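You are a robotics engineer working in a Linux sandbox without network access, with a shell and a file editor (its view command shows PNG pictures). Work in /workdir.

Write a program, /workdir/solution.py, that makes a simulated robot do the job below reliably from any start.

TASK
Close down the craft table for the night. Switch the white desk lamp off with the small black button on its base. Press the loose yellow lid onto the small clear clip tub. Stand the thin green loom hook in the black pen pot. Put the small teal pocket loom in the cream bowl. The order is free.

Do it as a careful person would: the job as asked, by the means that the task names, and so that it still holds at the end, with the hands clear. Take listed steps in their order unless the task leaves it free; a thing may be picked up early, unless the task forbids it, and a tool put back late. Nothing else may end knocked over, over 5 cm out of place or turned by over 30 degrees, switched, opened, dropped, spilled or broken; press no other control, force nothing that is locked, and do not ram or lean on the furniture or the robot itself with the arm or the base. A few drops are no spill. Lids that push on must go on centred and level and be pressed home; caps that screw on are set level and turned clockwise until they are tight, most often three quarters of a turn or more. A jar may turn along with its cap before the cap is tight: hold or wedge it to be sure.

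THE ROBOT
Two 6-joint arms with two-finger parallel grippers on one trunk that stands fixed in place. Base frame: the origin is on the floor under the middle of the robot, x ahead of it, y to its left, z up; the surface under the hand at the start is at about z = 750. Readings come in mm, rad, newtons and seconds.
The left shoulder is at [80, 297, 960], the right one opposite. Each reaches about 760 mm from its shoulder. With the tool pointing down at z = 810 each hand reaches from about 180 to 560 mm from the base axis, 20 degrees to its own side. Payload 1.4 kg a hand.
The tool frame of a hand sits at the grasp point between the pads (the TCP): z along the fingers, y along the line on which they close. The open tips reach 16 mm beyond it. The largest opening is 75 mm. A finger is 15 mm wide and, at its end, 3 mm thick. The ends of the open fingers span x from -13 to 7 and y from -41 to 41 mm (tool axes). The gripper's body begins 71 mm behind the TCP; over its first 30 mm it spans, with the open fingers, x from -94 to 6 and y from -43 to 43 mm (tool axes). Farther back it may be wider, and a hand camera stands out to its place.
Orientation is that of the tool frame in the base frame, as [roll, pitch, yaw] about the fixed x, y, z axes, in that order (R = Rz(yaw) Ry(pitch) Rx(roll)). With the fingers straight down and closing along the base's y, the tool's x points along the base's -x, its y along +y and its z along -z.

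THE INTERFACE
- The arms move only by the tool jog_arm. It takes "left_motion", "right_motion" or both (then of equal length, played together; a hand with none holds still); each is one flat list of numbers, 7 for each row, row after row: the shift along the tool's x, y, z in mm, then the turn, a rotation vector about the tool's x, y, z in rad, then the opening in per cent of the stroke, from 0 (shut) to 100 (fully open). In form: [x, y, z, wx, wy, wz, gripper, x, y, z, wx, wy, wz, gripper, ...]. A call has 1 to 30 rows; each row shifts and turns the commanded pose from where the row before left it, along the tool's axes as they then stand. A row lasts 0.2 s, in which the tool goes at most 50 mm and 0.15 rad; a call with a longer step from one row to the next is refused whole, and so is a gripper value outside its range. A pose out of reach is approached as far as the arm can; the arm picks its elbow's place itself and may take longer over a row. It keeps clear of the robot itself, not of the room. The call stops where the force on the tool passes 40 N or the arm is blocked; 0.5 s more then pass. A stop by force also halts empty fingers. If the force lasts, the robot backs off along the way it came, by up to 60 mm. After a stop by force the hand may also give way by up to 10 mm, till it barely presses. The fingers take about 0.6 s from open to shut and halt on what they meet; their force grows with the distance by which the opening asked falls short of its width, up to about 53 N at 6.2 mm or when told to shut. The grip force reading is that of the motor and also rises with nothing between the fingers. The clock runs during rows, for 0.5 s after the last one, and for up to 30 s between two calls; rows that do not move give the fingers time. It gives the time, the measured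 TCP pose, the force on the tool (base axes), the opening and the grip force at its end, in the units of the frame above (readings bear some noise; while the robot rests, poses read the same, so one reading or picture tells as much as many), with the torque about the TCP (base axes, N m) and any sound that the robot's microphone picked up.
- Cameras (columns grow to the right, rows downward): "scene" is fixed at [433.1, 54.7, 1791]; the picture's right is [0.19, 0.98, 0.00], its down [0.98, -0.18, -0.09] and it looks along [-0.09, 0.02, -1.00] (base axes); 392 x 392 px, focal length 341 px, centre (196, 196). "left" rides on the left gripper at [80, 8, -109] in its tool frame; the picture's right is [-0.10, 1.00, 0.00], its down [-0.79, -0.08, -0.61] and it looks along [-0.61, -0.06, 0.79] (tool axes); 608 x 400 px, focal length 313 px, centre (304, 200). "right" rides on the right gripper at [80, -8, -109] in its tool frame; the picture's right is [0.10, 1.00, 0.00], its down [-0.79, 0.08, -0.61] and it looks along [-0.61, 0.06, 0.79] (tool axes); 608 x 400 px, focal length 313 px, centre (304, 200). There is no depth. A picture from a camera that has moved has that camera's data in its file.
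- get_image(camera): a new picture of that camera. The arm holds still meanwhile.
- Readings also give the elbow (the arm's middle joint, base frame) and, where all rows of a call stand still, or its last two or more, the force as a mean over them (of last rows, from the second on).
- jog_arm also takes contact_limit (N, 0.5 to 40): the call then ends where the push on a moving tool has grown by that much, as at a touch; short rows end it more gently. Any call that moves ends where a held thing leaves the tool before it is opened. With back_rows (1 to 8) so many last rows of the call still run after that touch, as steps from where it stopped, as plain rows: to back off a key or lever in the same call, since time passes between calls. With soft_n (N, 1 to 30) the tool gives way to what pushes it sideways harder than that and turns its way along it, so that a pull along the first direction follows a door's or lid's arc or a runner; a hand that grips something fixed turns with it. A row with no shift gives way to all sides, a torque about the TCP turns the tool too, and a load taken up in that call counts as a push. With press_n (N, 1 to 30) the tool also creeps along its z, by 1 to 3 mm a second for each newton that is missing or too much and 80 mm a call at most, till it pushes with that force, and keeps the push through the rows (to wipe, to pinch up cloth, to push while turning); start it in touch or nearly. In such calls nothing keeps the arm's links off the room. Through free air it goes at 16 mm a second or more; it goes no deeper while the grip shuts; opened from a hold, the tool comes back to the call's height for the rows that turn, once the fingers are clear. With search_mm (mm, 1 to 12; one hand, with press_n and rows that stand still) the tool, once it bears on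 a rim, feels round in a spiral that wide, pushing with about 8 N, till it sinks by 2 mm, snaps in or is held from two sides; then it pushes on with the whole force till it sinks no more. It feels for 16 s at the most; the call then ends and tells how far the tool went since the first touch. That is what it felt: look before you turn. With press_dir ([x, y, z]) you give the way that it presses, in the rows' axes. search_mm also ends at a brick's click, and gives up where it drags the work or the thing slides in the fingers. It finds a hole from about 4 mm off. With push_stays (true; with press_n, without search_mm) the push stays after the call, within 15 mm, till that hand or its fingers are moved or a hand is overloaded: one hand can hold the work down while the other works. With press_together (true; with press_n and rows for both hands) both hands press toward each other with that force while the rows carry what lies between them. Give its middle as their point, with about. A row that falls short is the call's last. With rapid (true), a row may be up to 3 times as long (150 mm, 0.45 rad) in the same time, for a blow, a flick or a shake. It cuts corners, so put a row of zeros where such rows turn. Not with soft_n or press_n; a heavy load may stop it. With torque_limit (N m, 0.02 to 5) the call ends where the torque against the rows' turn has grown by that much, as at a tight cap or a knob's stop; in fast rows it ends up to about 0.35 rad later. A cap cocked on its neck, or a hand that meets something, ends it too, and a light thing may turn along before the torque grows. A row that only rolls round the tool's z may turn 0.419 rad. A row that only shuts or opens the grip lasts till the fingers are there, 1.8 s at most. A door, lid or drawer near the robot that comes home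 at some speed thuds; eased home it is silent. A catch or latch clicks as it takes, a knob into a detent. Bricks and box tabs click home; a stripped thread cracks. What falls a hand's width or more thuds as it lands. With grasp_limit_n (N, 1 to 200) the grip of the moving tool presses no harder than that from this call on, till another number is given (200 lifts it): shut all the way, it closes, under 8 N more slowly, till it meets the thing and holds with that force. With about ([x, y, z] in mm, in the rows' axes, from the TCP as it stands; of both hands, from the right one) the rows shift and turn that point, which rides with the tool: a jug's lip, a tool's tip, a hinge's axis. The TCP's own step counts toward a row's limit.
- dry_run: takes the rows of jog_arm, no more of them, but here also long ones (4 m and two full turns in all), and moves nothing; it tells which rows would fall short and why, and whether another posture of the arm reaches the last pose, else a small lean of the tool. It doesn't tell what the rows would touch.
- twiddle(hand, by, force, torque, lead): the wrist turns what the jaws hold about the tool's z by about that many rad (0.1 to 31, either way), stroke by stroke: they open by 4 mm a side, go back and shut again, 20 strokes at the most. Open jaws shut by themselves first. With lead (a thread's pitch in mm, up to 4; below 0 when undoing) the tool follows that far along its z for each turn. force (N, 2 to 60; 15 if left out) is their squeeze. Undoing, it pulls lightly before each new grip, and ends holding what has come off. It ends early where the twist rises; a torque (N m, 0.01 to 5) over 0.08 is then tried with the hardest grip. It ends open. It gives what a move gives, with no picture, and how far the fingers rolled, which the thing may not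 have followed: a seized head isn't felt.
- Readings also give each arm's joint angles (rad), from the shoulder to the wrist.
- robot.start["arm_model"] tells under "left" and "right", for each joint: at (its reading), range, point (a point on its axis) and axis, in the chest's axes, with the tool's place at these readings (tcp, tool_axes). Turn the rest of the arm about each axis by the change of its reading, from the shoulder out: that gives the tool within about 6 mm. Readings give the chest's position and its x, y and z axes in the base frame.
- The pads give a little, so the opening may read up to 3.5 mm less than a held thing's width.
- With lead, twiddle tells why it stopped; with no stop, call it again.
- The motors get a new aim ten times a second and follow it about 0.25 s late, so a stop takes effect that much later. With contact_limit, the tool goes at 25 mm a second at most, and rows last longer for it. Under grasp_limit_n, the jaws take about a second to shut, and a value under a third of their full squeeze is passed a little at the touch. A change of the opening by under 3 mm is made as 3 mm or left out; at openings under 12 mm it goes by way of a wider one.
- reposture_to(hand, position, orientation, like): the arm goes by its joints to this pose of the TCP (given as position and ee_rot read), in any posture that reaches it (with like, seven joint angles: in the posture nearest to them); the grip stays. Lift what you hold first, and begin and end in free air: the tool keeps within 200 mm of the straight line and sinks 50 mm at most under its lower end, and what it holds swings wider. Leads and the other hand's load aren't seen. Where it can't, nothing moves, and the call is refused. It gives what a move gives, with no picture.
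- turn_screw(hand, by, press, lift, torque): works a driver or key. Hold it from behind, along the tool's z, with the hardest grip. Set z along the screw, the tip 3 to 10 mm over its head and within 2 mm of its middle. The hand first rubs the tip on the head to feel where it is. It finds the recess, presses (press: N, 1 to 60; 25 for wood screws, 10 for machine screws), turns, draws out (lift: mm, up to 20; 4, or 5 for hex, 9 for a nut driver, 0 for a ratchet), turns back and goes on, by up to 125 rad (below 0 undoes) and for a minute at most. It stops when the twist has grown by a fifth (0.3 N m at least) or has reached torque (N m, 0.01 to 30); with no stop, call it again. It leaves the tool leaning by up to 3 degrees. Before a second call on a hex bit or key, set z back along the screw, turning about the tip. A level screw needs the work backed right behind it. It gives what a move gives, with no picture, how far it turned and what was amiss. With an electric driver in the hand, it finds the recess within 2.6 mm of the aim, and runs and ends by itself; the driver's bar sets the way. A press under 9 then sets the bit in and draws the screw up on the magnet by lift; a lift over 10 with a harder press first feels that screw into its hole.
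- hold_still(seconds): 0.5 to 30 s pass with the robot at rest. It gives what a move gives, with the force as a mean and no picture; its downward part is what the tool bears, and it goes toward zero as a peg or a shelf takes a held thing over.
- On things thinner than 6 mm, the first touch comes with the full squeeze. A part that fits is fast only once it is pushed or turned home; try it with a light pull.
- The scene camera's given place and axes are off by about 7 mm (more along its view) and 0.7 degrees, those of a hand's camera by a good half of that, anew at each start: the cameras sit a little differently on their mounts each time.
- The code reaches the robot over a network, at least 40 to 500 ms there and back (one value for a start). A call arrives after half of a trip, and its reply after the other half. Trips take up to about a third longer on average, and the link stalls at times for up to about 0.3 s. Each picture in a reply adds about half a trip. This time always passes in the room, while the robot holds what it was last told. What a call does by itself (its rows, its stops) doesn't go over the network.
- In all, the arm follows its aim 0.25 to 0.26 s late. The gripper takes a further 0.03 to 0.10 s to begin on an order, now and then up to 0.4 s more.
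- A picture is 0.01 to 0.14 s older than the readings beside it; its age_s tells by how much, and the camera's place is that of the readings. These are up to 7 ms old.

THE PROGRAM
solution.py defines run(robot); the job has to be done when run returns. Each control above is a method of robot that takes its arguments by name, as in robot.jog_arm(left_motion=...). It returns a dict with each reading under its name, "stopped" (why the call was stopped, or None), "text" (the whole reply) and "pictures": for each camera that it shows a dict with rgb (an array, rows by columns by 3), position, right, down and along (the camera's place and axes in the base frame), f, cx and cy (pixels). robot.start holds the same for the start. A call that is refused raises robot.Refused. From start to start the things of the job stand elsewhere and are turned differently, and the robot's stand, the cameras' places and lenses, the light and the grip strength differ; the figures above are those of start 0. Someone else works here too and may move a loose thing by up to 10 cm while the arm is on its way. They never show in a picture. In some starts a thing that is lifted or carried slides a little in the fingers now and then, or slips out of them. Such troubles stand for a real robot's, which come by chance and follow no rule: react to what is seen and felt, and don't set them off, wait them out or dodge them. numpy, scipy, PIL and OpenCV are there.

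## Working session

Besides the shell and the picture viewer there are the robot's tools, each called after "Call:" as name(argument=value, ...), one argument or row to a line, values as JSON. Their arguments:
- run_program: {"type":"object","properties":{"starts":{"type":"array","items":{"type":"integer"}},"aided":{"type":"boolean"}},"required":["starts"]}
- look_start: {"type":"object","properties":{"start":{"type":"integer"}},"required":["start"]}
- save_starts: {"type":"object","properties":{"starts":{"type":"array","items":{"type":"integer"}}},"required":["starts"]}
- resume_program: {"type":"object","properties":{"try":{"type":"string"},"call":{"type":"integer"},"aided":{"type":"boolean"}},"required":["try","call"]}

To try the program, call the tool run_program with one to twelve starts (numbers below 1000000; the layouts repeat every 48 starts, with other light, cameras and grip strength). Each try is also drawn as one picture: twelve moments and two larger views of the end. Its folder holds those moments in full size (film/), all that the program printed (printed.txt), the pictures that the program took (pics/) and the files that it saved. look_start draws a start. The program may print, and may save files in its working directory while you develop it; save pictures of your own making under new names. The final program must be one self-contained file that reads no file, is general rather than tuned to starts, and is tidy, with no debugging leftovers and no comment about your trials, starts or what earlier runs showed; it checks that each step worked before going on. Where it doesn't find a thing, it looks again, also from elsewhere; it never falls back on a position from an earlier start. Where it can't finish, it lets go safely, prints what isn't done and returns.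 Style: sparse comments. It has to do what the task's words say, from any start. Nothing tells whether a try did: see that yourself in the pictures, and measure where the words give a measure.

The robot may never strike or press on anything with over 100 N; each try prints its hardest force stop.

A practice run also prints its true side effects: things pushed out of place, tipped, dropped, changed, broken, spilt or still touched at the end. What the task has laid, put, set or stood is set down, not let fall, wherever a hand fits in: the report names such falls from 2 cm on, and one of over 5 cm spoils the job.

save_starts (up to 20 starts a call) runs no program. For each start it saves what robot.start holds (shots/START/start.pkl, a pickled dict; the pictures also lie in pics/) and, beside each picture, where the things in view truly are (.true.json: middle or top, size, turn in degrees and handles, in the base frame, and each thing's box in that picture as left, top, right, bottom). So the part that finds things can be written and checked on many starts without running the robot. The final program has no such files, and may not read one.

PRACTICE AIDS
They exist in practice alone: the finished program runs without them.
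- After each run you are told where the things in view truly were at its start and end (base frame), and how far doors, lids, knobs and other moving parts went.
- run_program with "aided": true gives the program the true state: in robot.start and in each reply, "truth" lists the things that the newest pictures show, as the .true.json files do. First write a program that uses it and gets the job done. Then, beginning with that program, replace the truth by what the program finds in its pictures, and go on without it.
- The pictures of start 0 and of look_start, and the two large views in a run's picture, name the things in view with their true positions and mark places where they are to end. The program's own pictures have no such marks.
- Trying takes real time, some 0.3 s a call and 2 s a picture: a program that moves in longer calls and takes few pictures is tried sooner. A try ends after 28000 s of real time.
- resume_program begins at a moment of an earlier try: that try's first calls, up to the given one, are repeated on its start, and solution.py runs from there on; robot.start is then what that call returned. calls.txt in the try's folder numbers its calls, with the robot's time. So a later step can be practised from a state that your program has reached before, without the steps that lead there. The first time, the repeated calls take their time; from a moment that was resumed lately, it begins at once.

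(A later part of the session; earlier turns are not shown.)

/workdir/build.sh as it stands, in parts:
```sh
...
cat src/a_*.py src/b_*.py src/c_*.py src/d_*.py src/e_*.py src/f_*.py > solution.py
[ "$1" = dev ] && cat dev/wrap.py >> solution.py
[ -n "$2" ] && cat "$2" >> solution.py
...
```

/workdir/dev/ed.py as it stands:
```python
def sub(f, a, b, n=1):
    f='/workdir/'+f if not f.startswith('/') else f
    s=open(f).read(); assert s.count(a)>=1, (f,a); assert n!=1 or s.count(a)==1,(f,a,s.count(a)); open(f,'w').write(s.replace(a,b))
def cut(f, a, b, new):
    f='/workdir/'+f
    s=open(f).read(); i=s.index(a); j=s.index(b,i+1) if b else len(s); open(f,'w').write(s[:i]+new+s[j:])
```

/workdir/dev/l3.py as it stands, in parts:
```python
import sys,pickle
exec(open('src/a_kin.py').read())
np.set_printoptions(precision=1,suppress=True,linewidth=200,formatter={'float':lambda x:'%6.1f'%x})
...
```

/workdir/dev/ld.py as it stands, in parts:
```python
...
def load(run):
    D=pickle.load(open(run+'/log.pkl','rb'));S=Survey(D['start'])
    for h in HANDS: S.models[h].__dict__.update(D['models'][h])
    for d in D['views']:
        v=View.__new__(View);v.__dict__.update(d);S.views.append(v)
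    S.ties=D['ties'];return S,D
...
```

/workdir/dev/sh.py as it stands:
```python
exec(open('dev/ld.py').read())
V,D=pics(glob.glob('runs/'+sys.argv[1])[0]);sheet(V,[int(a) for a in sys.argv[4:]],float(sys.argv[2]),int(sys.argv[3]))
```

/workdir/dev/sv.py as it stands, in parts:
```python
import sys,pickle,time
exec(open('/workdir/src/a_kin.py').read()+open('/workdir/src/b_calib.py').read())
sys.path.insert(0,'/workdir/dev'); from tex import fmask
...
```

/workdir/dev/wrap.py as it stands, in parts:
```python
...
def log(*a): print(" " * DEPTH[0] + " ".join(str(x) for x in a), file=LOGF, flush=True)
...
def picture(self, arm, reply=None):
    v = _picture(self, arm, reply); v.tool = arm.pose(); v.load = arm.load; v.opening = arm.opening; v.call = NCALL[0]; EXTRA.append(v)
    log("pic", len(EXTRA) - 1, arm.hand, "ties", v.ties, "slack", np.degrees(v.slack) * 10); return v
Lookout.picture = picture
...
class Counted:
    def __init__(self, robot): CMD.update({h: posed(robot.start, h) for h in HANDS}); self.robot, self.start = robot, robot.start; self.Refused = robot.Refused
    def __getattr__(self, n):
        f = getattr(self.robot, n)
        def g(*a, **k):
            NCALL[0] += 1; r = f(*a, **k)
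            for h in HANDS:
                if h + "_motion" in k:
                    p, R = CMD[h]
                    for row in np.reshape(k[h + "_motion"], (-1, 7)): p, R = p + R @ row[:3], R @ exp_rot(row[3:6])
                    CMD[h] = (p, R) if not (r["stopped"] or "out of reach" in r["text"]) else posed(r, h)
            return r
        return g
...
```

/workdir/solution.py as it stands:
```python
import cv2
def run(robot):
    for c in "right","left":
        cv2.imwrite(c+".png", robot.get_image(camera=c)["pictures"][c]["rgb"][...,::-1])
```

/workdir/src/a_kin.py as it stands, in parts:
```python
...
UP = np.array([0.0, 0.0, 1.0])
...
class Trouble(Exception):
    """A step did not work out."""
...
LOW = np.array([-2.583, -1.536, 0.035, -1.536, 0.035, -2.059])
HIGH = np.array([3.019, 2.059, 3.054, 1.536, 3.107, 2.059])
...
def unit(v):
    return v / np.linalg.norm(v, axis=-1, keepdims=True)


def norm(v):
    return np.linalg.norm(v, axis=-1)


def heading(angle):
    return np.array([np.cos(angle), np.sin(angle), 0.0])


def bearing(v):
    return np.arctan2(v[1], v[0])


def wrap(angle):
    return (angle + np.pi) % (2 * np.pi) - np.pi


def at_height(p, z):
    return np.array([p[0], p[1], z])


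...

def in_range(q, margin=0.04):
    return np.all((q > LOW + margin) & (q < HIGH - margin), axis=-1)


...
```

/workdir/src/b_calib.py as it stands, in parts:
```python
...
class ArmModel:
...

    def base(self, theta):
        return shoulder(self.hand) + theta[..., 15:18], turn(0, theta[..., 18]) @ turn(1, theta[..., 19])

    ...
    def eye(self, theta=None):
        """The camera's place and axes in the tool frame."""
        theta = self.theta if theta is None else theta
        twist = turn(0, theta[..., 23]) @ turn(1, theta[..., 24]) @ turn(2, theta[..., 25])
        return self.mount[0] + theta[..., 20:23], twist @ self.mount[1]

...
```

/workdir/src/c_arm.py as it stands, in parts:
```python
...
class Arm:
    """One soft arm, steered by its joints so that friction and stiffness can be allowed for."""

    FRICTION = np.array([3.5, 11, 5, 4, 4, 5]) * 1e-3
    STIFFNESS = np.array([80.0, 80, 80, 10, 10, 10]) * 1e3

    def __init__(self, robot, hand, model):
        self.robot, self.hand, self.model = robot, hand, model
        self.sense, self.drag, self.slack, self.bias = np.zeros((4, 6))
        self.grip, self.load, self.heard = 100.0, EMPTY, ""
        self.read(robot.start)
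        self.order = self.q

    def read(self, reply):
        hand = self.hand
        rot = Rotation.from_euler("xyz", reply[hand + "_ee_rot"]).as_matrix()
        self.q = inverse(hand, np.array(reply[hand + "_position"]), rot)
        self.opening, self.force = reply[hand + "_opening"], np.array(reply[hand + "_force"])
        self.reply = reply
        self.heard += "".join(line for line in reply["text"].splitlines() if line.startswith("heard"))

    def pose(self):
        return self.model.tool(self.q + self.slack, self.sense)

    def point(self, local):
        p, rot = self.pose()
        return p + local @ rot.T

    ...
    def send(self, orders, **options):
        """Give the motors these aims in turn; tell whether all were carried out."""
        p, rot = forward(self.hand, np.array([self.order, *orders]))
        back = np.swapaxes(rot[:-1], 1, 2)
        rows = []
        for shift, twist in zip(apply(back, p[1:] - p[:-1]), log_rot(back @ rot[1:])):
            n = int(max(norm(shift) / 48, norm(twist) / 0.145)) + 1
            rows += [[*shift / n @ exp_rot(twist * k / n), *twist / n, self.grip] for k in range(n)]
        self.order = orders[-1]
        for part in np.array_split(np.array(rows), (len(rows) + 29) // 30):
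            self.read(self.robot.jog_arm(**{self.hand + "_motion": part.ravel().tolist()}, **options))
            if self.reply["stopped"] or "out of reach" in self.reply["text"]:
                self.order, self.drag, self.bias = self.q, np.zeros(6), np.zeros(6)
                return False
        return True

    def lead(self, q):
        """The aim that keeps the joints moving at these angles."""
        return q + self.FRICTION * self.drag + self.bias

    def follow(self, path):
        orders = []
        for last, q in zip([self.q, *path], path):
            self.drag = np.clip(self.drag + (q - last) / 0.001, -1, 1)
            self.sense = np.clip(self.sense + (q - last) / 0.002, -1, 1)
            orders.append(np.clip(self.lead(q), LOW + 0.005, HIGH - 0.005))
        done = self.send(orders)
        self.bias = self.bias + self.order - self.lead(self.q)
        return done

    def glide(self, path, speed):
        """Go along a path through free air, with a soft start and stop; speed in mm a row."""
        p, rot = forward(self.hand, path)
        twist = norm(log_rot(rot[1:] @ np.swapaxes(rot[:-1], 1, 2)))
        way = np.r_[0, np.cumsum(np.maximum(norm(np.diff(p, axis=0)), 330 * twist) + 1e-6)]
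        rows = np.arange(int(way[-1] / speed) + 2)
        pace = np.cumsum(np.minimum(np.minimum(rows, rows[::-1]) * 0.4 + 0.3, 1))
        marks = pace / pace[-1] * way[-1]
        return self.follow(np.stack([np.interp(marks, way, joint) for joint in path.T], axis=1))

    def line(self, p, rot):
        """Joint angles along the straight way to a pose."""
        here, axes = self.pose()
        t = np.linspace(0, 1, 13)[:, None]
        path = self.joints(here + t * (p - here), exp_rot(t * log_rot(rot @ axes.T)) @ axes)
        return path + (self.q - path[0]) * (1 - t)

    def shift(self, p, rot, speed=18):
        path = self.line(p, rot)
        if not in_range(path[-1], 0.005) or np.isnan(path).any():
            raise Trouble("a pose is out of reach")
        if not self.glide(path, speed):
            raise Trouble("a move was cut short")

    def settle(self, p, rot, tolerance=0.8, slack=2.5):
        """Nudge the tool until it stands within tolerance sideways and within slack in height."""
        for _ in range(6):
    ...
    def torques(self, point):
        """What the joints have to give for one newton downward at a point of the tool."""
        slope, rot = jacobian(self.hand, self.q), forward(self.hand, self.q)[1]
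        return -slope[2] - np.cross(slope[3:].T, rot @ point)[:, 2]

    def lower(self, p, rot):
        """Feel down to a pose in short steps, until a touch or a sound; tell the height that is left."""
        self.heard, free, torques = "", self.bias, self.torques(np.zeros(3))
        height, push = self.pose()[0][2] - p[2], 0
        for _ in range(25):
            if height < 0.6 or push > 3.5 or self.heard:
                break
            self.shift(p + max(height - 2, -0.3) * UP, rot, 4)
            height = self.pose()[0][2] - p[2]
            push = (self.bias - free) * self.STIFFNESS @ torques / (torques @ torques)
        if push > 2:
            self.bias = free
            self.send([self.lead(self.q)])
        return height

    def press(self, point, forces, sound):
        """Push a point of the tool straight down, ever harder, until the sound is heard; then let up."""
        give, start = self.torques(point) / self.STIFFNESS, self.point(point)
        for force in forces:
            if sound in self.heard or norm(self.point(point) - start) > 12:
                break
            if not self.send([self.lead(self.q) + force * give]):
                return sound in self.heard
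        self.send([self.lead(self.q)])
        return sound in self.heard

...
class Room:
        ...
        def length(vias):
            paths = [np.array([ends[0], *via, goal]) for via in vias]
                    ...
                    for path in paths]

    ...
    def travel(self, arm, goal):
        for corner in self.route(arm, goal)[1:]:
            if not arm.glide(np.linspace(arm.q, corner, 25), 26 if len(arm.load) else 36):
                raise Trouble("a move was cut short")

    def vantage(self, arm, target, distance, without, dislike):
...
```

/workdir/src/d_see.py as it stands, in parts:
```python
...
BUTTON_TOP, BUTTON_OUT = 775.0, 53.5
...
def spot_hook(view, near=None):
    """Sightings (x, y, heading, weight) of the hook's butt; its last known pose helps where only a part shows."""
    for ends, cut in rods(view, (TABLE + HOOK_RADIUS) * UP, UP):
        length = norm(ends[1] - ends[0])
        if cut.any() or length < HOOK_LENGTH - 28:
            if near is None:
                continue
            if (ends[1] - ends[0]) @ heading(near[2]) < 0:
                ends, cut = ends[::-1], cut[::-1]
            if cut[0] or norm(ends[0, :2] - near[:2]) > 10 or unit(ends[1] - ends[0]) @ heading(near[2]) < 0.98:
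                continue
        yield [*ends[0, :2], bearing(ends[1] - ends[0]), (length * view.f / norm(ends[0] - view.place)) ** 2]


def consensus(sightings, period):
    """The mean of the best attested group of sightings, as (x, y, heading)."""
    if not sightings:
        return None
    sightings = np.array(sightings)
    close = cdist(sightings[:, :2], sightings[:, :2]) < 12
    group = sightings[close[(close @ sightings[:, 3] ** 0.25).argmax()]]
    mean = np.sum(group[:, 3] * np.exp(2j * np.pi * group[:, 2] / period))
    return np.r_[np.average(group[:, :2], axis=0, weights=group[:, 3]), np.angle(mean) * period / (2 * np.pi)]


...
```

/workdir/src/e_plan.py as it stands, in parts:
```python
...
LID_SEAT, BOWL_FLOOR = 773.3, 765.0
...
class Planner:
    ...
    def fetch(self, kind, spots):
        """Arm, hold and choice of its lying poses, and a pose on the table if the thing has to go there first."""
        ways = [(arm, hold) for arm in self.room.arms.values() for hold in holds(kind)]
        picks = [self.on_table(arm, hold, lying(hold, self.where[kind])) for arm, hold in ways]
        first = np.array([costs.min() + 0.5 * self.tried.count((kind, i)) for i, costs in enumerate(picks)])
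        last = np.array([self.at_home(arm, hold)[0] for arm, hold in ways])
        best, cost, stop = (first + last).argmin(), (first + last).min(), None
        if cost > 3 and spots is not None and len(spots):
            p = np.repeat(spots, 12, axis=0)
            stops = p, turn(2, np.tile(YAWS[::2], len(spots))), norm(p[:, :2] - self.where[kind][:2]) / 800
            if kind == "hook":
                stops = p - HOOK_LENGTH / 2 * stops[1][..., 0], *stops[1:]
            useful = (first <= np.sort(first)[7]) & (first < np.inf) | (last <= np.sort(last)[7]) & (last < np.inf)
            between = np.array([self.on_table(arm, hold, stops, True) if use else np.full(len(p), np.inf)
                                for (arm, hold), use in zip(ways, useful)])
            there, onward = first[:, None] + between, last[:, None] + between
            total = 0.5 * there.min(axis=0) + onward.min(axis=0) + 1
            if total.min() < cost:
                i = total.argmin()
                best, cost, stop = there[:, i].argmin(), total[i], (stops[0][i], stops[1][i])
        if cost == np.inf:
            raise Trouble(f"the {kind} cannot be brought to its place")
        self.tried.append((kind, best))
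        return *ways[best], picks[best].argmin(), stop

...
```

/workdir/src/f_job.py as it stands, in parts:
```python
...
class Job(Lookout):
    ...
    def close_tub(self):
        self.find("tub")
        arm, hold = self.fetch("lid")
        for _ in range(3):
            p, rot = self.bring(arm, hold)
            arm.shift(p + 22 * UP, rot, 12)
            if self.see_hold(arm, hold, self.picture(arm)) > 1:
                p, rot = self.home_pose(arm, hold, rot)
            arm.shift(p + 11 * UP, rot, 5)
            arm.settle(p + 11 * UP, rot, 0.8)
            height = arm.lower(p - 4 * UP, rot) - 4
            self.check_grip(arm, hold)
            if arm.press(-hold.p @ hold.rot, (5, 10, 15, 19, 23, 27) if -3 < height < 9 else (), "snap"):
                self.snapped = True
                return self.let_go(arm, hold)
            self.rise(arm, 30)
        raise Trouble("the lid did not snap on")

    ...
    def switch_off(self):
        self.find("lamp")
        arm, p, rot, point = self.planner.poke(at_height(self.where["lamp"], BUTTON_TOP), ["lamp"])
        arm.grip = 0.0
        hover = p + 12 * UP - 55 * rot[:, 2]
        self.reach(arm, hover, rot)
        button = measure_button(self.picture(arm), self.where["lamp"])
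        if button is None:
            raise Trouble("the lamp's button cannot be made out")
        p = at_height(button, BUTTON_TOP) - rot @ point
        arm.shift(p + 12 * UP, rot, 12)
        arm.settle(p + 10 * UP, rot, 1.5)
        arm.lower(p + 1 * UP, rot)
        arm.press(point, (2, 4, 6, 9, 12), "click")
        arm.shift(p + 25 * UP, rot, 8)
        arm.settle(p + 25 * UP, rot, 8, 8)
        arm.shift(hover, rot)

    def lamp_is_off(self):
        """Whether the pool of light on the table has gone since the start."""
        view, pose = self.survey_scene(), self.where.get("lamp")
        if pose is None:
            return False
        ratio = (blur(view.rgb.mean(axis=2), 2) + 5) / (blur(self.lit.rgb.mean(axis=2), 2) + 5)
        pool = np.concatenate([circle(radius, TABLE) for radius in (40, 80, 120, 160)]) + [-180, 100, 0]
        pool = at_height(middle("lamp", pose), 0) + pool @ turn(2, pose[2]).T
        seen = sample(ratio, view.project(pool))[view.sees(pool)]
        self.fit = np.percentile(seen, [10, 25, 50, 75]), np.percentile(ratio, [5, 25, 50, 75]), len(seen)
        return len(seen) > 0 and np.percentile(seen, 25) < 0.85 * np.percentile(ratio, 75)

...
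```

```bash
cd /workdir; cat > dev/fr.py <<'E'
exec(open('dev/ld.py').read())
np.set_printoptions(precision=1)
def loads(q):
    fore = q[..., 1] + q[..., 2] - np.pi / 2
    wrist = np.cos(fore + q[..., 3]) * (0.55 + 0.45 * np.sin(q[..., 4]))
    elbow = 0.3 * wrist + np.cos(fore - 0.24)
    return np.stack([0*fore,0.4 * elbow + 0.7 * np.sin(q[..., 1]),elbow,wrist,0*fore,0*fore],-1)
for run in sorted(glob.glob('runs/%s*'%sys.argv[1])):
    M=pickle.load(open(run+'/log.pkl','rb'))['moves']
    for h in HANDS:
        m=[x for x in M if x[0]==h and x[8]>800 and x[6]>=3 and np.isfinite(x[4]).all()]
        q=np.array([x[2] for x in m]);dq=q-np.array([x[1] for x in m]);lag=1e3*(np.array([x[4] for x in m])-q);dr=np.array([x[5] for x in m]);L=loads(q)
        o=''
        for j in range(6):
            k=(np.abs(dr[:,j])>.99)&(np.abs(dq[:,j])>.02)
            A=np.c_[dr[k,j],dr[k,j]*np.abs(L[k,j]),np.ones(k.sum()),L[k,j]][:,[0,1,2,3] if j in(1,2,3) else [0,2]]
            c=np.linalg.lstsq(A,lag[k,j],rcond=None)[0];o+=' |'+' '.join('%.0f'%v for v in c)+' ~%.1f'%(lag[k,j]-A@c).std()
        print(run[9:],h[0],len(m),o)
E
python dev/fr.py 013
```

```text
start1 l 66  |4 -1 ~2.8 |0 14 3 -4 ~4.0 |8 -1 -22 16 ~6.1 |2 8 5 -5 ~4.7 |6 -1 ~2.6 |5 -2 ~3.3
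start1 r 21  |5 -1 ~3.5 |2 9 1 -7 ~3.9 |-15 18 14 -13 ~6.2 |5 -12 2 -13 ~3.4 |4 -0 ~5.6 |3 -0 ~4.1
start10 l 52  |5 0 ~2.5 |4 9 -1 -1 ~5.5 |-5 10 -6 6 ~10.5 |3 0 2 -2 ~5.2 |5 -1 ~1.9 |4 -2 ~2.9
start10 r 20  |1 -2 ~3.9 |-3 18 5 -6 ~5.2 |22 -15 -3 -3 ~7.1 |4 2 1 -5 ~5.1 |6 1 ~2.3 |5 -3 ~4.9
start3 l 46  |3 1 ~1.9 |0 15 1 0 ~3.7 |-2 9 5 -10 ~6.7 |2 9 3 -3 ~5.1 |6 -0 ~2.2 |5 0 ~3.9
start3 r 70  |2 -0 ~5.4 |2 12 3 -11 ~4.9 |-3 9 19 -12 ~6.6 |6 -5 -5 1 ~4.2 |5 -1 ~4.3 |7 -2 ~4.5
start4 l 49  |5 0 ~2.6 |6 8 3 -7 ~8.4 |-9 13 -12 11 ~12.7 |2 4 1 -2 ~7.7 |7 -1 ~2.8 |4 -1 ~3.0
start4 r 22  |2 0 ~1.7 |1 13 6 -8 ~4.3 |-24 27 12 -13 ~6.8 |2 0 -0 -4 ~4.0 |6 -1 ~2.9 |3 -2 ~3.8
start5 l 54  |5 -0 ~2.7 |4 11 3 -9 ~3.7 |3 3 -7 10 ~5.9 |3 5 -2 -5 ~5.3 |6 0 ~2.9 |5 -2 ~4.8
start5 r 13  |9 6 ~15.2 |4 12 1 3 ~2.1 |21 -11 -10 6 ~1.8 |3 13 2 0 ~2.0 |0 8 ~18.4 |6 4 ~8.5
start6 l 42  |4 0 ~1.4 |5 9 0 -6 ~3.4 |18 -12 -17 18 ~4.9 |2 5 -0 -4 ~4.2 |4 -0 ~2.9 |3 -1 ~2.8
start6 r 34  |4 0 ~2.0 |1 16 -2 5 ~3.7 |-12 20 -3 -3 ~8.7 |5 8 3 -3 ~5.7 |5 0 ~2.7 |4 1 ~2.8
start8 l 12  |6 -1 ~3.9 |-14 57 14 -42 ~2.4 |30 -24 5 -7 ~1.4 |3 -7 -3 3 ~2.7 |7 -1 ~3.3 |5 -1 ~3.6
start8 r 57  |2 3 ~10.6 |8 7 -24 30 ~18.4 |-25 34 168 -159 ~35.0 |-1 13 -27 47 ~34.1 |4 -0 ~15.1 |9 5 ~11.5
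start9 l 51  |5 -1 ~2.5 |3 13 3 -12 ~4.0 |8 -3 1 -0 ~5.8 |4 5 2 -4 ~4.8 |7 1 ~2.6 |6 -1 ~3.9
start9 r 20  |4 0 ~2.7 |1 15 5 -9 ~3.3 |8 -2 -26 24 ~4.1 |2 15 2 -2 ~3.2 |5 -1 ~3.3 |4 -0 ~4.7
```

```bash
cd /workdir; python dev/sh.py 013_start3 .6 3 31 32 46; grep -A12 "pick(right, Hold(hook" runs/013_start3/log.txt | sed -n '/#20[0-9]/,$p' | head -14 | cut -c1-140
```

```text
(no output)
```

View /workdir/dev/m.png

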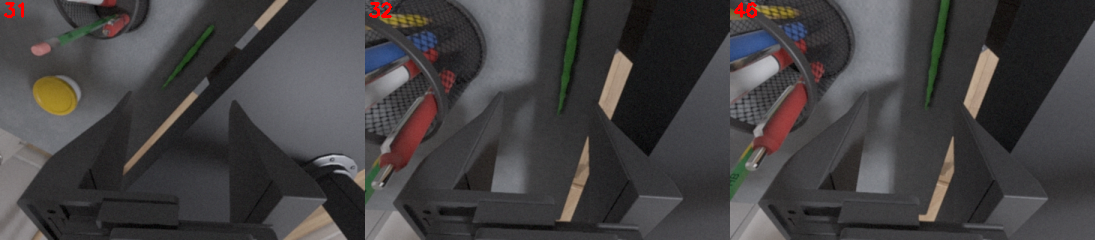

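```bash
cd /workdir; python - <<'E'
exec(open('dev/ed.py').read())
f='src/a_kin.py'
sub(f,'''def in_range(q''','''def burden(q):
    """Rough measures of the weight that shoulder, elbow and wrist bear."""
    fore = q[..., 1] + q[..., 2] - np.pi / 2
    wrist = np.cos(fore + q[..., 3]) * (0.55 + 0.45 * np.sin(q[..., 4]))
    elbow = 0.3 * wrist + np.cos(fore - 0.24)
    return np.stack([0.4 * elbow + 0.7 * np.sin(q[..., 1]), elbow, wrist], axis=-1)


def in_range(q''')
cut('src/b_calib.py','        fore = q[..., 1]','    def base(','''        return theta[..., :6] + (theta[..., 6:9] * burden(q)) @ np.eye(6)[1:4] - theta[..., 9:15] * sense

''')
f='src/c_arm.py'
sub(f,'FRICTION = np.array([3.5, 11, 5, 4, 4, 5]) * 1e-3','FRICTION, LOAD_FRICTION = np.array([4, 2, 2, 3, 5.5, 4.5]) * 1e-3, np.array([12.5, 4, 5]) * 1e-3')
sub(f,'''self.sense, self.drag, self.slack, self.bias = np.zeros((4, 6))''','''self.sense, self.drag, self.slack = np.zeros((3, 6))''')
sub(f,'''self.order, self.drag, self.bias = self.q, np.zeros(6), np.zeros(6)''','''self.order, self.drag = self.q, np.zeros(6)''')
cut(f,'    def lead(','    def glide','''    def lead(self, q):
        """The aim that overcomes the joints' friction at these angles."""
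        return q + self.drag * (self.FRICTION + (self.LOAD_FRICTION * np.abs(burden(q))) @ np.eye(6)[1:4])

    def follow(self, path, extra=0.0):
        orders = []
        for last, q in zip([self.q, *path], path):
            self.drag = np.clip(self.drag + (q - last) / 0.001, -1, 1)
            self.sense = np.clip(self.sense + (q - last) / 0.002, -1, 1)
            orders.append(np.clip(self.lead(q) + extra, LOW + 0.005, HIGH - 0.005))
        if not self.send(orders):
            raise Trouble("a move was cut short")

''')
sub(f,'''        return self.follow(np.stack([np.interp(marks, way, joint) for joint in path.T], axis=1))
''','''        self.follow(np.stack([np.interp(marks, way, joint) for joint in path.T], axis=1))
        self.order = self.lead(self.q)
''')
sub(f,'''        return path + (self.q - path[0]) * (1 - t)

    def shift(self, p, rot, speed=18):
        path = self.line(p, rot)
        if not in_range(path[-1], 0.005) or np.isnan(path).any():
            raise Trouble("a pose is out of reach")
        if not self.glide(path, speed):
            raise Trouble("a move was cut short")
''','''        if not in_range(path[-1], 0.005) or np.isnan(path).any():
            raise Trouble("a pose is out of reach")
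        return path + (self.q - path[0]) * (1 - t)

    def shift(self, p, rot, speed=18):
        self.glide(self.line(p, rot), speed)
''')
cut(f,'        self.heard, free,','    def press','''        self.heard, extra, torques = "", np.zeros(6), self.torques(np.zeros(3))
        height, push = self.pose()[0][2] - p[2], 0
        for _ in range(20):
            if height < 0.6 + 0.5 * max(push, 0) or push > 3 or self.heard:
                break
            self.follow(self.line(p + max(height - 2, -0.3) * UP, rot)[[6, 12]], extra)
            height, extra = self.pose()[0][2] - p[2], self.order - self.lead(self.q)
            push = extra * self.STIFFNESS @ torques / (torques @ torques)
        if push > 2:
            self.send([self.lead(self.q)])
        self.order = self.lead(self.q)
        return height

''')
sub(f,'''    def press(self, point, forces, sound):''','''    def press(self, point, forces, sound, deepest):''')
sub(f,'''            if sound in self.heard or norm(self.point(point) - start) > 12:''','''            if sound in self.heard or self.point(point)[2] < deepest or norm(self.point(point) - start) > 12:''')
sub(f,'''            if not arm.glide(np.linspace(arm.q, corner, 25), 26 if len(arm.load) else 36):
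                raise Trouble("a move was cut short")
''','''            arm.glide(np.linspace(arm.q, corner, 25), 26 if len(arm.load) else 36)
''')
f='src/d_see.py'
cut(f,'            if (ends[1] - ends[0]) @ heading','def consensus','''            if (ends[1] - ends[0]) @ heading(near[2]) < 0:
                ends, cut = ends[::-1], cut[::-1]
            way, known = unit(ends[1] - ends[0]), at_height(near, ends[0, 2])
            if cut[0] or norm(ends[0] - known) > 10:
                ends[0] += way * min((known - ends[0]) @ way, 0)
            if norm(ends[0] - known) > 10 or way @ heading(near[2]) < 0.98:
                continue
        yield [*ends[0, :2], bearing(ends[1] - ends[0]), (length * view.f / norm(ends[0] - view.place)) ** 2]


''')
sub('src/e_plan.py','0.5 * self.tried.count','self.tried.count')
f='src/f_job.py'
sub(f,'''            if arm.press(-hold.p @ hold.rot, (5, 10, 15, 19, 23, 27) if -3 < height < 9 else (), "snap"):
''','''            forces = (5, 10, 16, 22, 27) if -3 < height < 9 else ()
            if arm.press(-hold.p @ hold.rot, forces, "snap", LID_SEAT - 12):
''')
cut(f,'''        arm.lower(p + 1 * UP, rot)
''','    def lamp_is_off','''        arm.lower(p + 1.5 * UP, rot)
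        arm.press(point, 0.3 * 1.3 ** np.arange(14), "click", BUTTON_TOP - 5)
        # A fingertip that has sunk into the button comes free along its own length.
        arm.shift(arm.pose()[0] + 8 * UP - 20 * rot[:, 2], rot, 6)
        arm.shift(hover, rot)

''')
sub('dev/wrap.py','''    log("pic", len''','''    tr = getattr(self.robot, "last", {}).get("truth")
    if tr: v.truth = tr
    log("pic", len''')
sub('dev/wrap.py','''NCALL[0] += 1; r = f(*a, **k)''','''NCALL[0] += 1; r = self.last = f(*a, **k)''')
sub('dev/wrap.py','''    def __getattr__(self, n):
''','''    last = {}
    def __getattr__(self, n):
''')
E
./build.sh dev; cat shots/0/pics/000_scene.true.json | head -c 600
```

```text
{"time_s": 0.0, "things": [{"name": "desk lamp switch", "centre": [720.0, 183.0, 772.0], "handles": [[720.0, 183.0, 775.0]], "moves": "slides", "axis": [0.0, 0.0, -1.0], "now": -0.0, "shut_open": [0.0, 2.0]}, {"name": "clip tub", "centre": [405.0, 211.0, 765.0], "size": [58.0, 58.0, 29.0], "yaw": 87.0, "tilt": 0, "foot_top_z": [750.0, 779.0], "box": [237, 198, 256, 217]}, {"name": "spare loom hook", "centre": [296.0, 222.0, 753.0], "size": [128.0, 8.0, 7.0], "yaw": 163.0, "tilt": 0, "foot_top_z": [750.0, 757.0], "box": [239, 151, 245, 193]}, {"name": "pen pot", "top": [231.0, 38.0, 754.0], "si
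```

Call:
run_program(
  starts=[7,11,12,17,18,19],
  aided=true,
)

```text
start 7: the program ran to its end; ended at 391 s after 214 calls; force stops 0; side effects: none; picture: runs/015_start7/film.png
truly, at the start (base frame, mm): desk lamp switch middle [745.0, -344.0, 772.0], slid to -0.0 (shut 0.0, open 2.0); clip tub middle [658.0, -60.0, 765.0], turned -131.0 degrees; spare loom hook middle [450.0, -30.0, 753.0], turned -36.0 degrees; pen pot top [255.0, -108.0, 754.0], turned -134.0 degrees; pocket loom middle [542.0, -155.0, 761.0], turned 88.0 degrees; sorting bowl top [396.0, -91.0, 757.0], turned -137.0 degrees; pencil middle [246.0, -78.0, 839.0], turned -72.0 degrees; pencil middle [264.0, -139.0, 839.0], turned 107.0 degrees; pen middle [227.0, -102.0, 825.0], turned -14.0 degrees; marker pen middle [268.0, -98.0, 821.0], turned -28.0 degrees; pen middle [282.0, -116.0, 825.0], turned 162.0 degrees; pen middle [235.0, -128.0, 825.0], turned 48.0 degrees; pen pot middle [255.0, -108.0, 799.0], turned -134.0 degrees; sorting bowl middle [396.0, -91.0, 769.0], turned -137.0 degrees; band drawer middle [404.0, -150.0, 651.0], slid to 0.0 (shut 0.0, open 280.0); peg loom middle [444.0, -561.0, 761.0], turned 36.0 degrees
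truly, at the end (base frame, mm): desk lamp switch middle [745.0, -344.0, 772.0], slid to -0.0 (shut 0.0, open 2.0); clip tub middle [654.0, -62.0, 765.0], turned -132.0 degrees; spare loom hook middle [252.0, -109.0, 818.0], turned -143.0 degrees; pen pot top [255.0, -108.0, 754.0], turned -134.0 degrees; pocket loom middle [396.0, -90.0, 776.0], turned 45.0 degrees; sorting bowl top [396.0, -90.0, 757.0], turned -137.0 degrees; pencil middle [264.0, -139.0, 839.0], turned 107.0 degrees; pen middle [235.0, -128.0, 825.0], turned 48.0 degrees; pen middle [282.0, -116.0, 825.0], turned 162.0 degrees; pen middle [227.0, -102.0, 825.0], turned -14.0 degrees; marker pen middle [268.0, -98.0, 821.0], turned -29.0 degrees; pencil middle [246.0, -78.0, 839.0], turned -72.0 degrees; pen pot middle [255.0, -108.0, 799.0], turned -134.0 degrees; loom hook middle [245.0, -587.0, 753.0], turned 3.0 degrees; blue band on the pegs middle [357.0, -627.0, 767.0]; peg loom middle [444.0, -561.0, 761.0], turned 36.0 degrees
truly, parts that move: desk lamp switch slides from 0 (shut) to 2 (open) mm: -0 at the start, -0 to 1 on the way, -0 at the end; band drawer slides from 0 (shut) to 280 (open) mm: 0 at the start, 0 to 0 on the way, 0 at the end
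Once more, since the lid cannot be brought to its place as it is held.
All done.

start 11: the program ran to its end; ended at 356 s after 191 calls; force stops 0; side effects: none; picture: runs/015_start11/film.png
truly, at the start (base frame, mm): desk lamp switch middle [720.0, 133.0, 772.0], slid to -0.0 (shut 0.0, open 2.0); clip tub middle [447.0, 286.0, 765.0], turned -25.0 degrees; spare loom hook middle [269.0, 200.0, 753.0], turned 161.0 degrees; pen pot top [262.0, 77.0, 754.0], turned 158.0 degrees; pocket loom middle [441.0, 89.0, 761.0], turned 141.0 degrees; sorting bowl top [340.0, -189.0, 757.0], turned -62.0 degrees; pencil middle [237.0, 57.0, 839.0], turned 39.0 degrees; pen middle [265.0, 49.0, 825.0], turned 94.0 degrees; marker pen middle [277.0, 69.0, 821.0], turned -95.0 degrees; pencil middle [287.0, 97.0, 839.0], turned -139.0 degrees; pen middle [236.0, 88.0, 825.0], turned -20.0 degrees; pen middle [257.0, 105.0, 825.0], turned -82.0 degrees; pen pot middle [262.0, 77.0, 799.0], turned 158.0 degrees; sorting bowl middle [340.0, -189.0, 769.0], turned -62.0 degrees; lid middle [540.0, 200.0, 755.0], turned -90.0 degrees; desk lamp middle [714.0, 219.0, 978.0], turned -143.0 degrees
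truly, at the end (base frame, mm): desk lamp switch middle [720.0, 133.0, 772.0], slid to -0.0 (shut 0.0, open 2.0); clip tub middle [449.0, 286.0, 765.0], turned -25.0 degrees; spare loom hook middle [275.0, 83.0, 810.0], turned 174.0 degrees; pen pot top [262.0, 77.0, 754.0], turned 158.0 degrees; pocket loom middle [340.0, -191.0, 776.0], turned 122.0 degrees; sorting bowl top [341.0, -190.0, 757.0], turned -62.0 degrees; sorting bowl middle [341.0, -190.0, 769.0], turned -62.0 degrees; lid middle [449.0, 286.0, 778.0], turned -80.0 degrees; pen middle [257.0, 105.0, 825.0], turned -82.0 degrees; pencil middle [287.0, 97.0, 839.0], turned -139.0 degrees; pen middle [236.0, 88.0, 825.0], turned -20.0 degrees; kitchen scale middle [300.0, -600.0, 759.0], turned -90.0 degrees; pencil middle [237.0, 57.0, 839.0], turned 39.0 degrees; marker pen middle [277.0, 69.0, 821.0], turned -95.0 degrees; pen pot middle [262.0, 77.0, 799.0], turned 158.0 degrees; loom hook middle [538.0, -392.0, 753.0], turned 48.0 degrees
truly, parts that move: desk lamp switch slides from 0 (shut) to 2 (open) mm: -0 at the start, -0 to 0.9 on the way, -0 at the end
All done.

start 12: the program ran to its end; ended at 486 s after 265 calls; force stops 0; side effects: none; picture: runs/015_start12/film.png
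truly, at the start (base frame, mm): desk lamp switch middle [720.0, 83.0, 772.0], slid to -0.0 (shut 0.0, open 2.0); clip tub middle [417.0, 111.0, 765.0], turned -38.0 degrees; spare loom hook middle [369.0, 189.0, 753.0], turned 179.0 degrees; pen pot top [291.0, 60.0, 754.0], turned 12.0 degrees; pocket loom middle [384.0, 34.0, 761.0], turned 177.0 degrees; sorting bowl top [413.0, -107.0, 757.0], turned 38.0 degrees; pencil middle [281.0, 29.0, 839.0], turned 74.0 degrees; pen middle [311.0, 39.0, 825.0], turned 132.0 degrees; marker pen middle [274.0, 59.0, 821.0], turned 118.0 degrees; pen middle [319.0, 65.0, 825.0], turned -166.0 degrees; pencil middle [301.0, 90.0, 839.0], turned -107.0 degrees; pen middle [273.0, 82.0, 825.0], turned -52.0 degrees; pen pot middle [291.0, 60.0, 799.0], turned 12.0 degrees; sorting bowl middle [413.0, -107.0, 769.0], turned 38.0 degrees; lid middle [540.0, 150.0, 755.0], turned -90.0 degrees
truly, at the end (base frame, mm): desk lamp switch middle [720.0, 83.0, 772.0], slid to -0.0 (shut 0.0, open 2.0); clip tub middle [415.0, 110.0, 765.0], turned -39.0 degrees; spare loom hook middle [308.0, 57.0, 813.0], turned 169.0 degrees; pen pot top [291.0, 60.0, 754.0], turned 12.0 degrees; pocket loom middle [413.0, -107.0, 776.0], turned 45.0 degrees; sorting bowl top [413.0, -107.0, 757.0], turned 38.0 degrees; pencil middle [301.0, 90.0, 839.0], turned -107.0 degrees; pen middle [273.0, 82.0, 825.0], turned -52.0 degrees; pen middle [319.0, 65.0, 825.0], turned -164.0 degrees; marker pen middle [274.0, 59.0, 821.0], turned 118.0 degrees; pen pot middle [291.0, 60.0, 799.0], turned 12.0 degrees; pencil middle [281.0, 29.0, 839.0], turned 74.0 degrees; pen middle [311.0, 39.0, 825.0], turned 132.0 degrees; lid middle [415.0, 110.0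, 778.0], turned -154.0 degrees; kitchen scale middle [300.0, -650.0, 759.0], turned -90.0 degrees; sorting bowl middle [413.0, -107.0, 769.0], turned 38.0 degrees
truly, parts that move: desk lamp switch slides from 0 (shut) to 2 (open) mm: -0 at the start, -0 to 0.4 on the way, -0 at the end
Once more, since the loom is not in the fingers as it should be.
All done.

start 17: the program ran to its end; ended at 438 s after 209 calls; force stops 0; side effects: none; picture: runs/015_start17/film.png
truly, at the start (base frame, mm): desk lamp switch middle [768.0, 391.0, 772.0], slid to -0.0 (shut 0.0, open 2.0); clip tub middle [402.0, 273.0, 765.0], turned 87.0 degrees; spare loom hook middle [401.0, 149.0, 753.0], turned -30.0 degrees; pen pot top [499.0, -74.0, 754.0], turned 103.0 degrees; pocket loom middle [713.0, 67.0, 761.0], turned 160.0 degrees; sorting bowl top [677.0, -112.0, 757.0], turned -114.0 degrees; C-clip middle [390.0, 280.0, 755.0], turned -98.0 degrees; C-clip middle [402.0, 287.0, 755.0], turned 37.0 degrees; C-clip middle [390.0, 267.0, 755.0], turned 154.0 degrees; pencil middle [468.0, -65.0, 839.0], turned -16.0 degrees; C-clip middle [401.0, 260.0, 755.0], turned -31.0 degrees; C-clip middle [413.0, 266.0, 755.0], turned -177.0 degrees; pen middle [477.0, -93.0, 825.0], turned 39.0 degrees; pen middle [493.0, -47.0, 825.0], turned -75.0 degrees; marker pen middle [500.0, -91.0, 821.0], turned -151.0 degrees; pen middle [519.0, -54.0, 825.0], turned -137.0 degrees
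truly, at the end (base frame, mm): spare loom hook middle [501.0, -53.0, 815.0], turned -102.0 degrees; pen pot top [499.0, -74.0, 754.0], turned 103.0 degrees; pocket loom middle [676.0, -113.0, 776.0], turned -164.0 degrees; sorting bowl top [677.0, -112.0, 757.0], turned -114.0 degrees; lid middle [400.0, 271.0, 778.0], turned -55.0 degrees; pen middle [477.0, -93.0, 825.0], turned 39.0 degrees; pencil middle [468.0, -65.0, 839.0], turned -16.0 degrees; marker pen middle [500.0, -91.0, 821.0], turned -151.0 degrees; box lid middle [361.0, 757.0, 957.0], turned -37.0 degrees; pencil middle [529.0, -83.0, 839.0], turned 165.0 degrees; gift box middle [361.0, 757.0, 908.0], turned -37.0 degrees; pen middle [493.0, -47.0, 825.0], turned -73.0 degrees; pen pot middle [499.0, -74.0, 799.0], turned 103.0 degrees; pen middle [519.0, -54.0, 825.0], turned -137.0 degrees
truly, parts that move: desk lamp switch slides from 0 (shut) to 2 (open) mm: -0 at the start, -0 to 0.9 on the way, -0 at the end; band drawer slides from 0 (shut) to 280 (open) mm: 0 at the start, 0 to 0 on the way, 0 at the end
All done.

start 18: the program ran to its end; ended at 297 s after 160 calls; force stops 0; side effects: none; picture: runs/015_start18/film.png
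truly, at the start (base frame, mm): desk lamp switch middle [639.0, -450.0, 772.0], slid to -0.0 (shut 0.0, open 2.0); clip tub middle [407.0, -233.0, 765.0], turned -45.0 degrees; spare loom hook middle [479.0, -21.0, 753.0], turned 91.0 degrees; pen pot top [322.0, -164.0, 754.0], turned -138.0 degrees; pocket loom middle [381.0, -347.0, 761.0], turned -141.0 degrees; sorting bowl top [206.0, -470.0, 757.0], turned 11.0 degrees; pencil middle [315.0, -133.0, 839.0], turned -76.0 degrees; pen middle [295.0, -156.0, 825.0], turned -18.0 degrees; marker pen middle [336.0, -155.0, 821.0], turned -32.0 degrees; pen middle [301.0, -182.0, 825.0], turned 44.0 degrees; pen middle [349.0, -174.0, 825.0], turned 158.0 degrees; pencil middle [329.0, -195.0, 839.0], turned 103.0 degrees; sorting bowl middle [206.0, -470.0, 769.0], turned 11.0 degrees; C-clip middle [366.0, -430.0, 751.0], turned -91.0 degrees; pen pot middle [322.0, -164.0, 799.0], turned -138.0 degrees; peg loom middle [338.0, -667.0, 761.0], turned 36.0 degrees
truly, at the end (base frame, mm): desk lamp switch middle [639.0, -450.0, 772.0], slid to -0.0 (shut 0.0, open 2.0); clip tub middle [406.0, -235.0, 765.0], turned -44.0 degrees; spare loom hook middle [332.0, -169.0, 813.0], turned -166.0 degrees; pen pot top [322.0, -164.0, 754.0], turned -138.0 degrees; pocket loom middle [207.0, -470.0, 776.0], turned 104.0 degrees; sorting bowl top [207.0, -470.0, 757.0], turned 11.0 degrees; pencil middle [329.0, -195.0, 839.0], turned 103.0 degrees; pen middle [301.0, -182.0, 825.0], turned 44.0 degrees; sorting bowl middle [207.0, -470.0, 769.0], turned 11.0 degrees; pen middle [295.0, -156.0, 825.0], turned -18.0 degrees; pen middle [349.0, -174.0, 825.0], turned 158.0 degrees; pencil middle [315.0, -133.0, 839.0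], turned -76.0 degrees; marker pen middle [336.0, -154.0, 822.0], turned -47.0 degrees; lid middle [406.0, -235.0, 778.0], turned 7.0 degrees; pen pot middle [322.0, -164.0, 799.0], turned -138.0 degrees; peg loom middle [338.0, -667.0, 761.0], turned 36.0 degrees
truly, parts that move: desk lamp switch slides from 0 (shut) to 2 (open) mm: -0 at the start, -0 to 0.9 on the way, -0 at the end; band drawer slides from 0 (shut) to 280 (open) mm: 0 at the start, 0 to 0 on the way, 0 at the end
All done.

start 19: the program ran to its end; ended at 349 s after 193 calls; force stops 0; side effects: none; picture: runs/015_start19/film.png
truly, at the start (base frame, mm): desk lamp switch middle [770.0, -17.0, 772.0], slid to -0.0 (shut 0.0, open 2.0); clip tub middle [471.0, 21.0, 765.0], turned -135.0 degrees; spare loom hook middle [315.0, 170.0, 753.0], turned -1.0 degrees; pen pot top [240.0, -72.0, 754.0], turned 93.0 degrees; pocket loom middle [375.0, -166.0, 761.0], turned 83.0 degrees; sorting bowl top [362.0, -341.0, 757.0], turned 94.0 degrees; pencil middle [269.0, -86.0, 839.0], turned 156.0 degrees; marker pen middle [239.0, -89.0, 821.0], turned -160.0 degrees; pen middle [216.0, -87.0, 825.0], turned 29.0 degrees; pen middle [263.0, -55.0, 825.0], turned -147.0 degrees; pen middle [239.0, -44.0, 825.0], turned -85.0 degrees; pencil middle [211.0, -58.0, 839.0], turned -26.0 degrees; sorting bowl middle [362.0, -341.0, 769.0], turned 94.0 degrees; pen pot middle [240.0, -72.0, 799.0], turned 93.0 degrees; lid middle [590.0, 50.0, 755.0], turned -90.0 degrees
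truly, at the end (base frame, mm): desk lamp switch middle [770.0, -17.0, 772.0], slid to -0.0 (shut 0.0, open 2.0); spare loom hook middle [248.0, -51.0, 815.0], turned -106.0 degrees; pen pot top [240.0, -72.0, 754.0], turned 93.0 degrees; pocket loom middle [362.0, -341.0, 776.0], turned -15.0 degrees; sorting bowl top [362.0, -341.0, 757.0], turned 93.0 degrees; sorting bowl middle [362.0, -341.0, 769.0], turned 93.0 degrees; pencil middle [269.0, -86.0, 839.0], turned 156.0 degrees; pen middle [216.0, -87.0, 825.0], turned 29.0 degrees; marker pen middle [239.0, -89.0, 821.0], turned -160.0 degrees; pencil middle [211.0, -58.0, 839.0], turned -26.0 degrees; pen middle [263.0, -55.0, 825.0], turned -147.0 degrees; pen pot middle [240.0, -72.0, 799.0], turned 93.0 degrees; pen middle [238.0, -44.0, 825.0], turned -79.0 degrees; loom hook middle [588.0, -542.0, 753.0], turned 48.0 degrees
truly, parts that move: desk lamp switch slides from 0 (shut) to 2 (open) mm: -0 at the start, -0 to 1.2 on the way, -0 at the end; band drawer slides from 0 (shut) to 280 (open) mm: 0 at the start, 0 to 0 on the way, 0 at the end
All done.
```

```bash
cd /workdir; ls; cat build.sh; wc -l src/*
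```

```text
build.sh
dev
pics
runs
shots
solution.py
src
start0
#!/bin/sh
# build.sh [dev]: concatenate the parts into solution.py
cd /workdir
cat src/a_*.py src/b_*.py src/c_*.py src/d_*.py src/e_*.py src/f_*.py > solution.py
[ "$1" = dev ] && cat dev/wrap.py >> solution.py
[ -n "$2" ] && cat "$2" >> solution.py
python -m py_compile solution.py && rm -rf __pycache__
  144 src/a_kin.py
  321 src/b_calib.py
  275 src/c_arm.py
  283 src/d_see.py
  183 src/e_plan.py
  464 src/f_job.py
 1670 total
```

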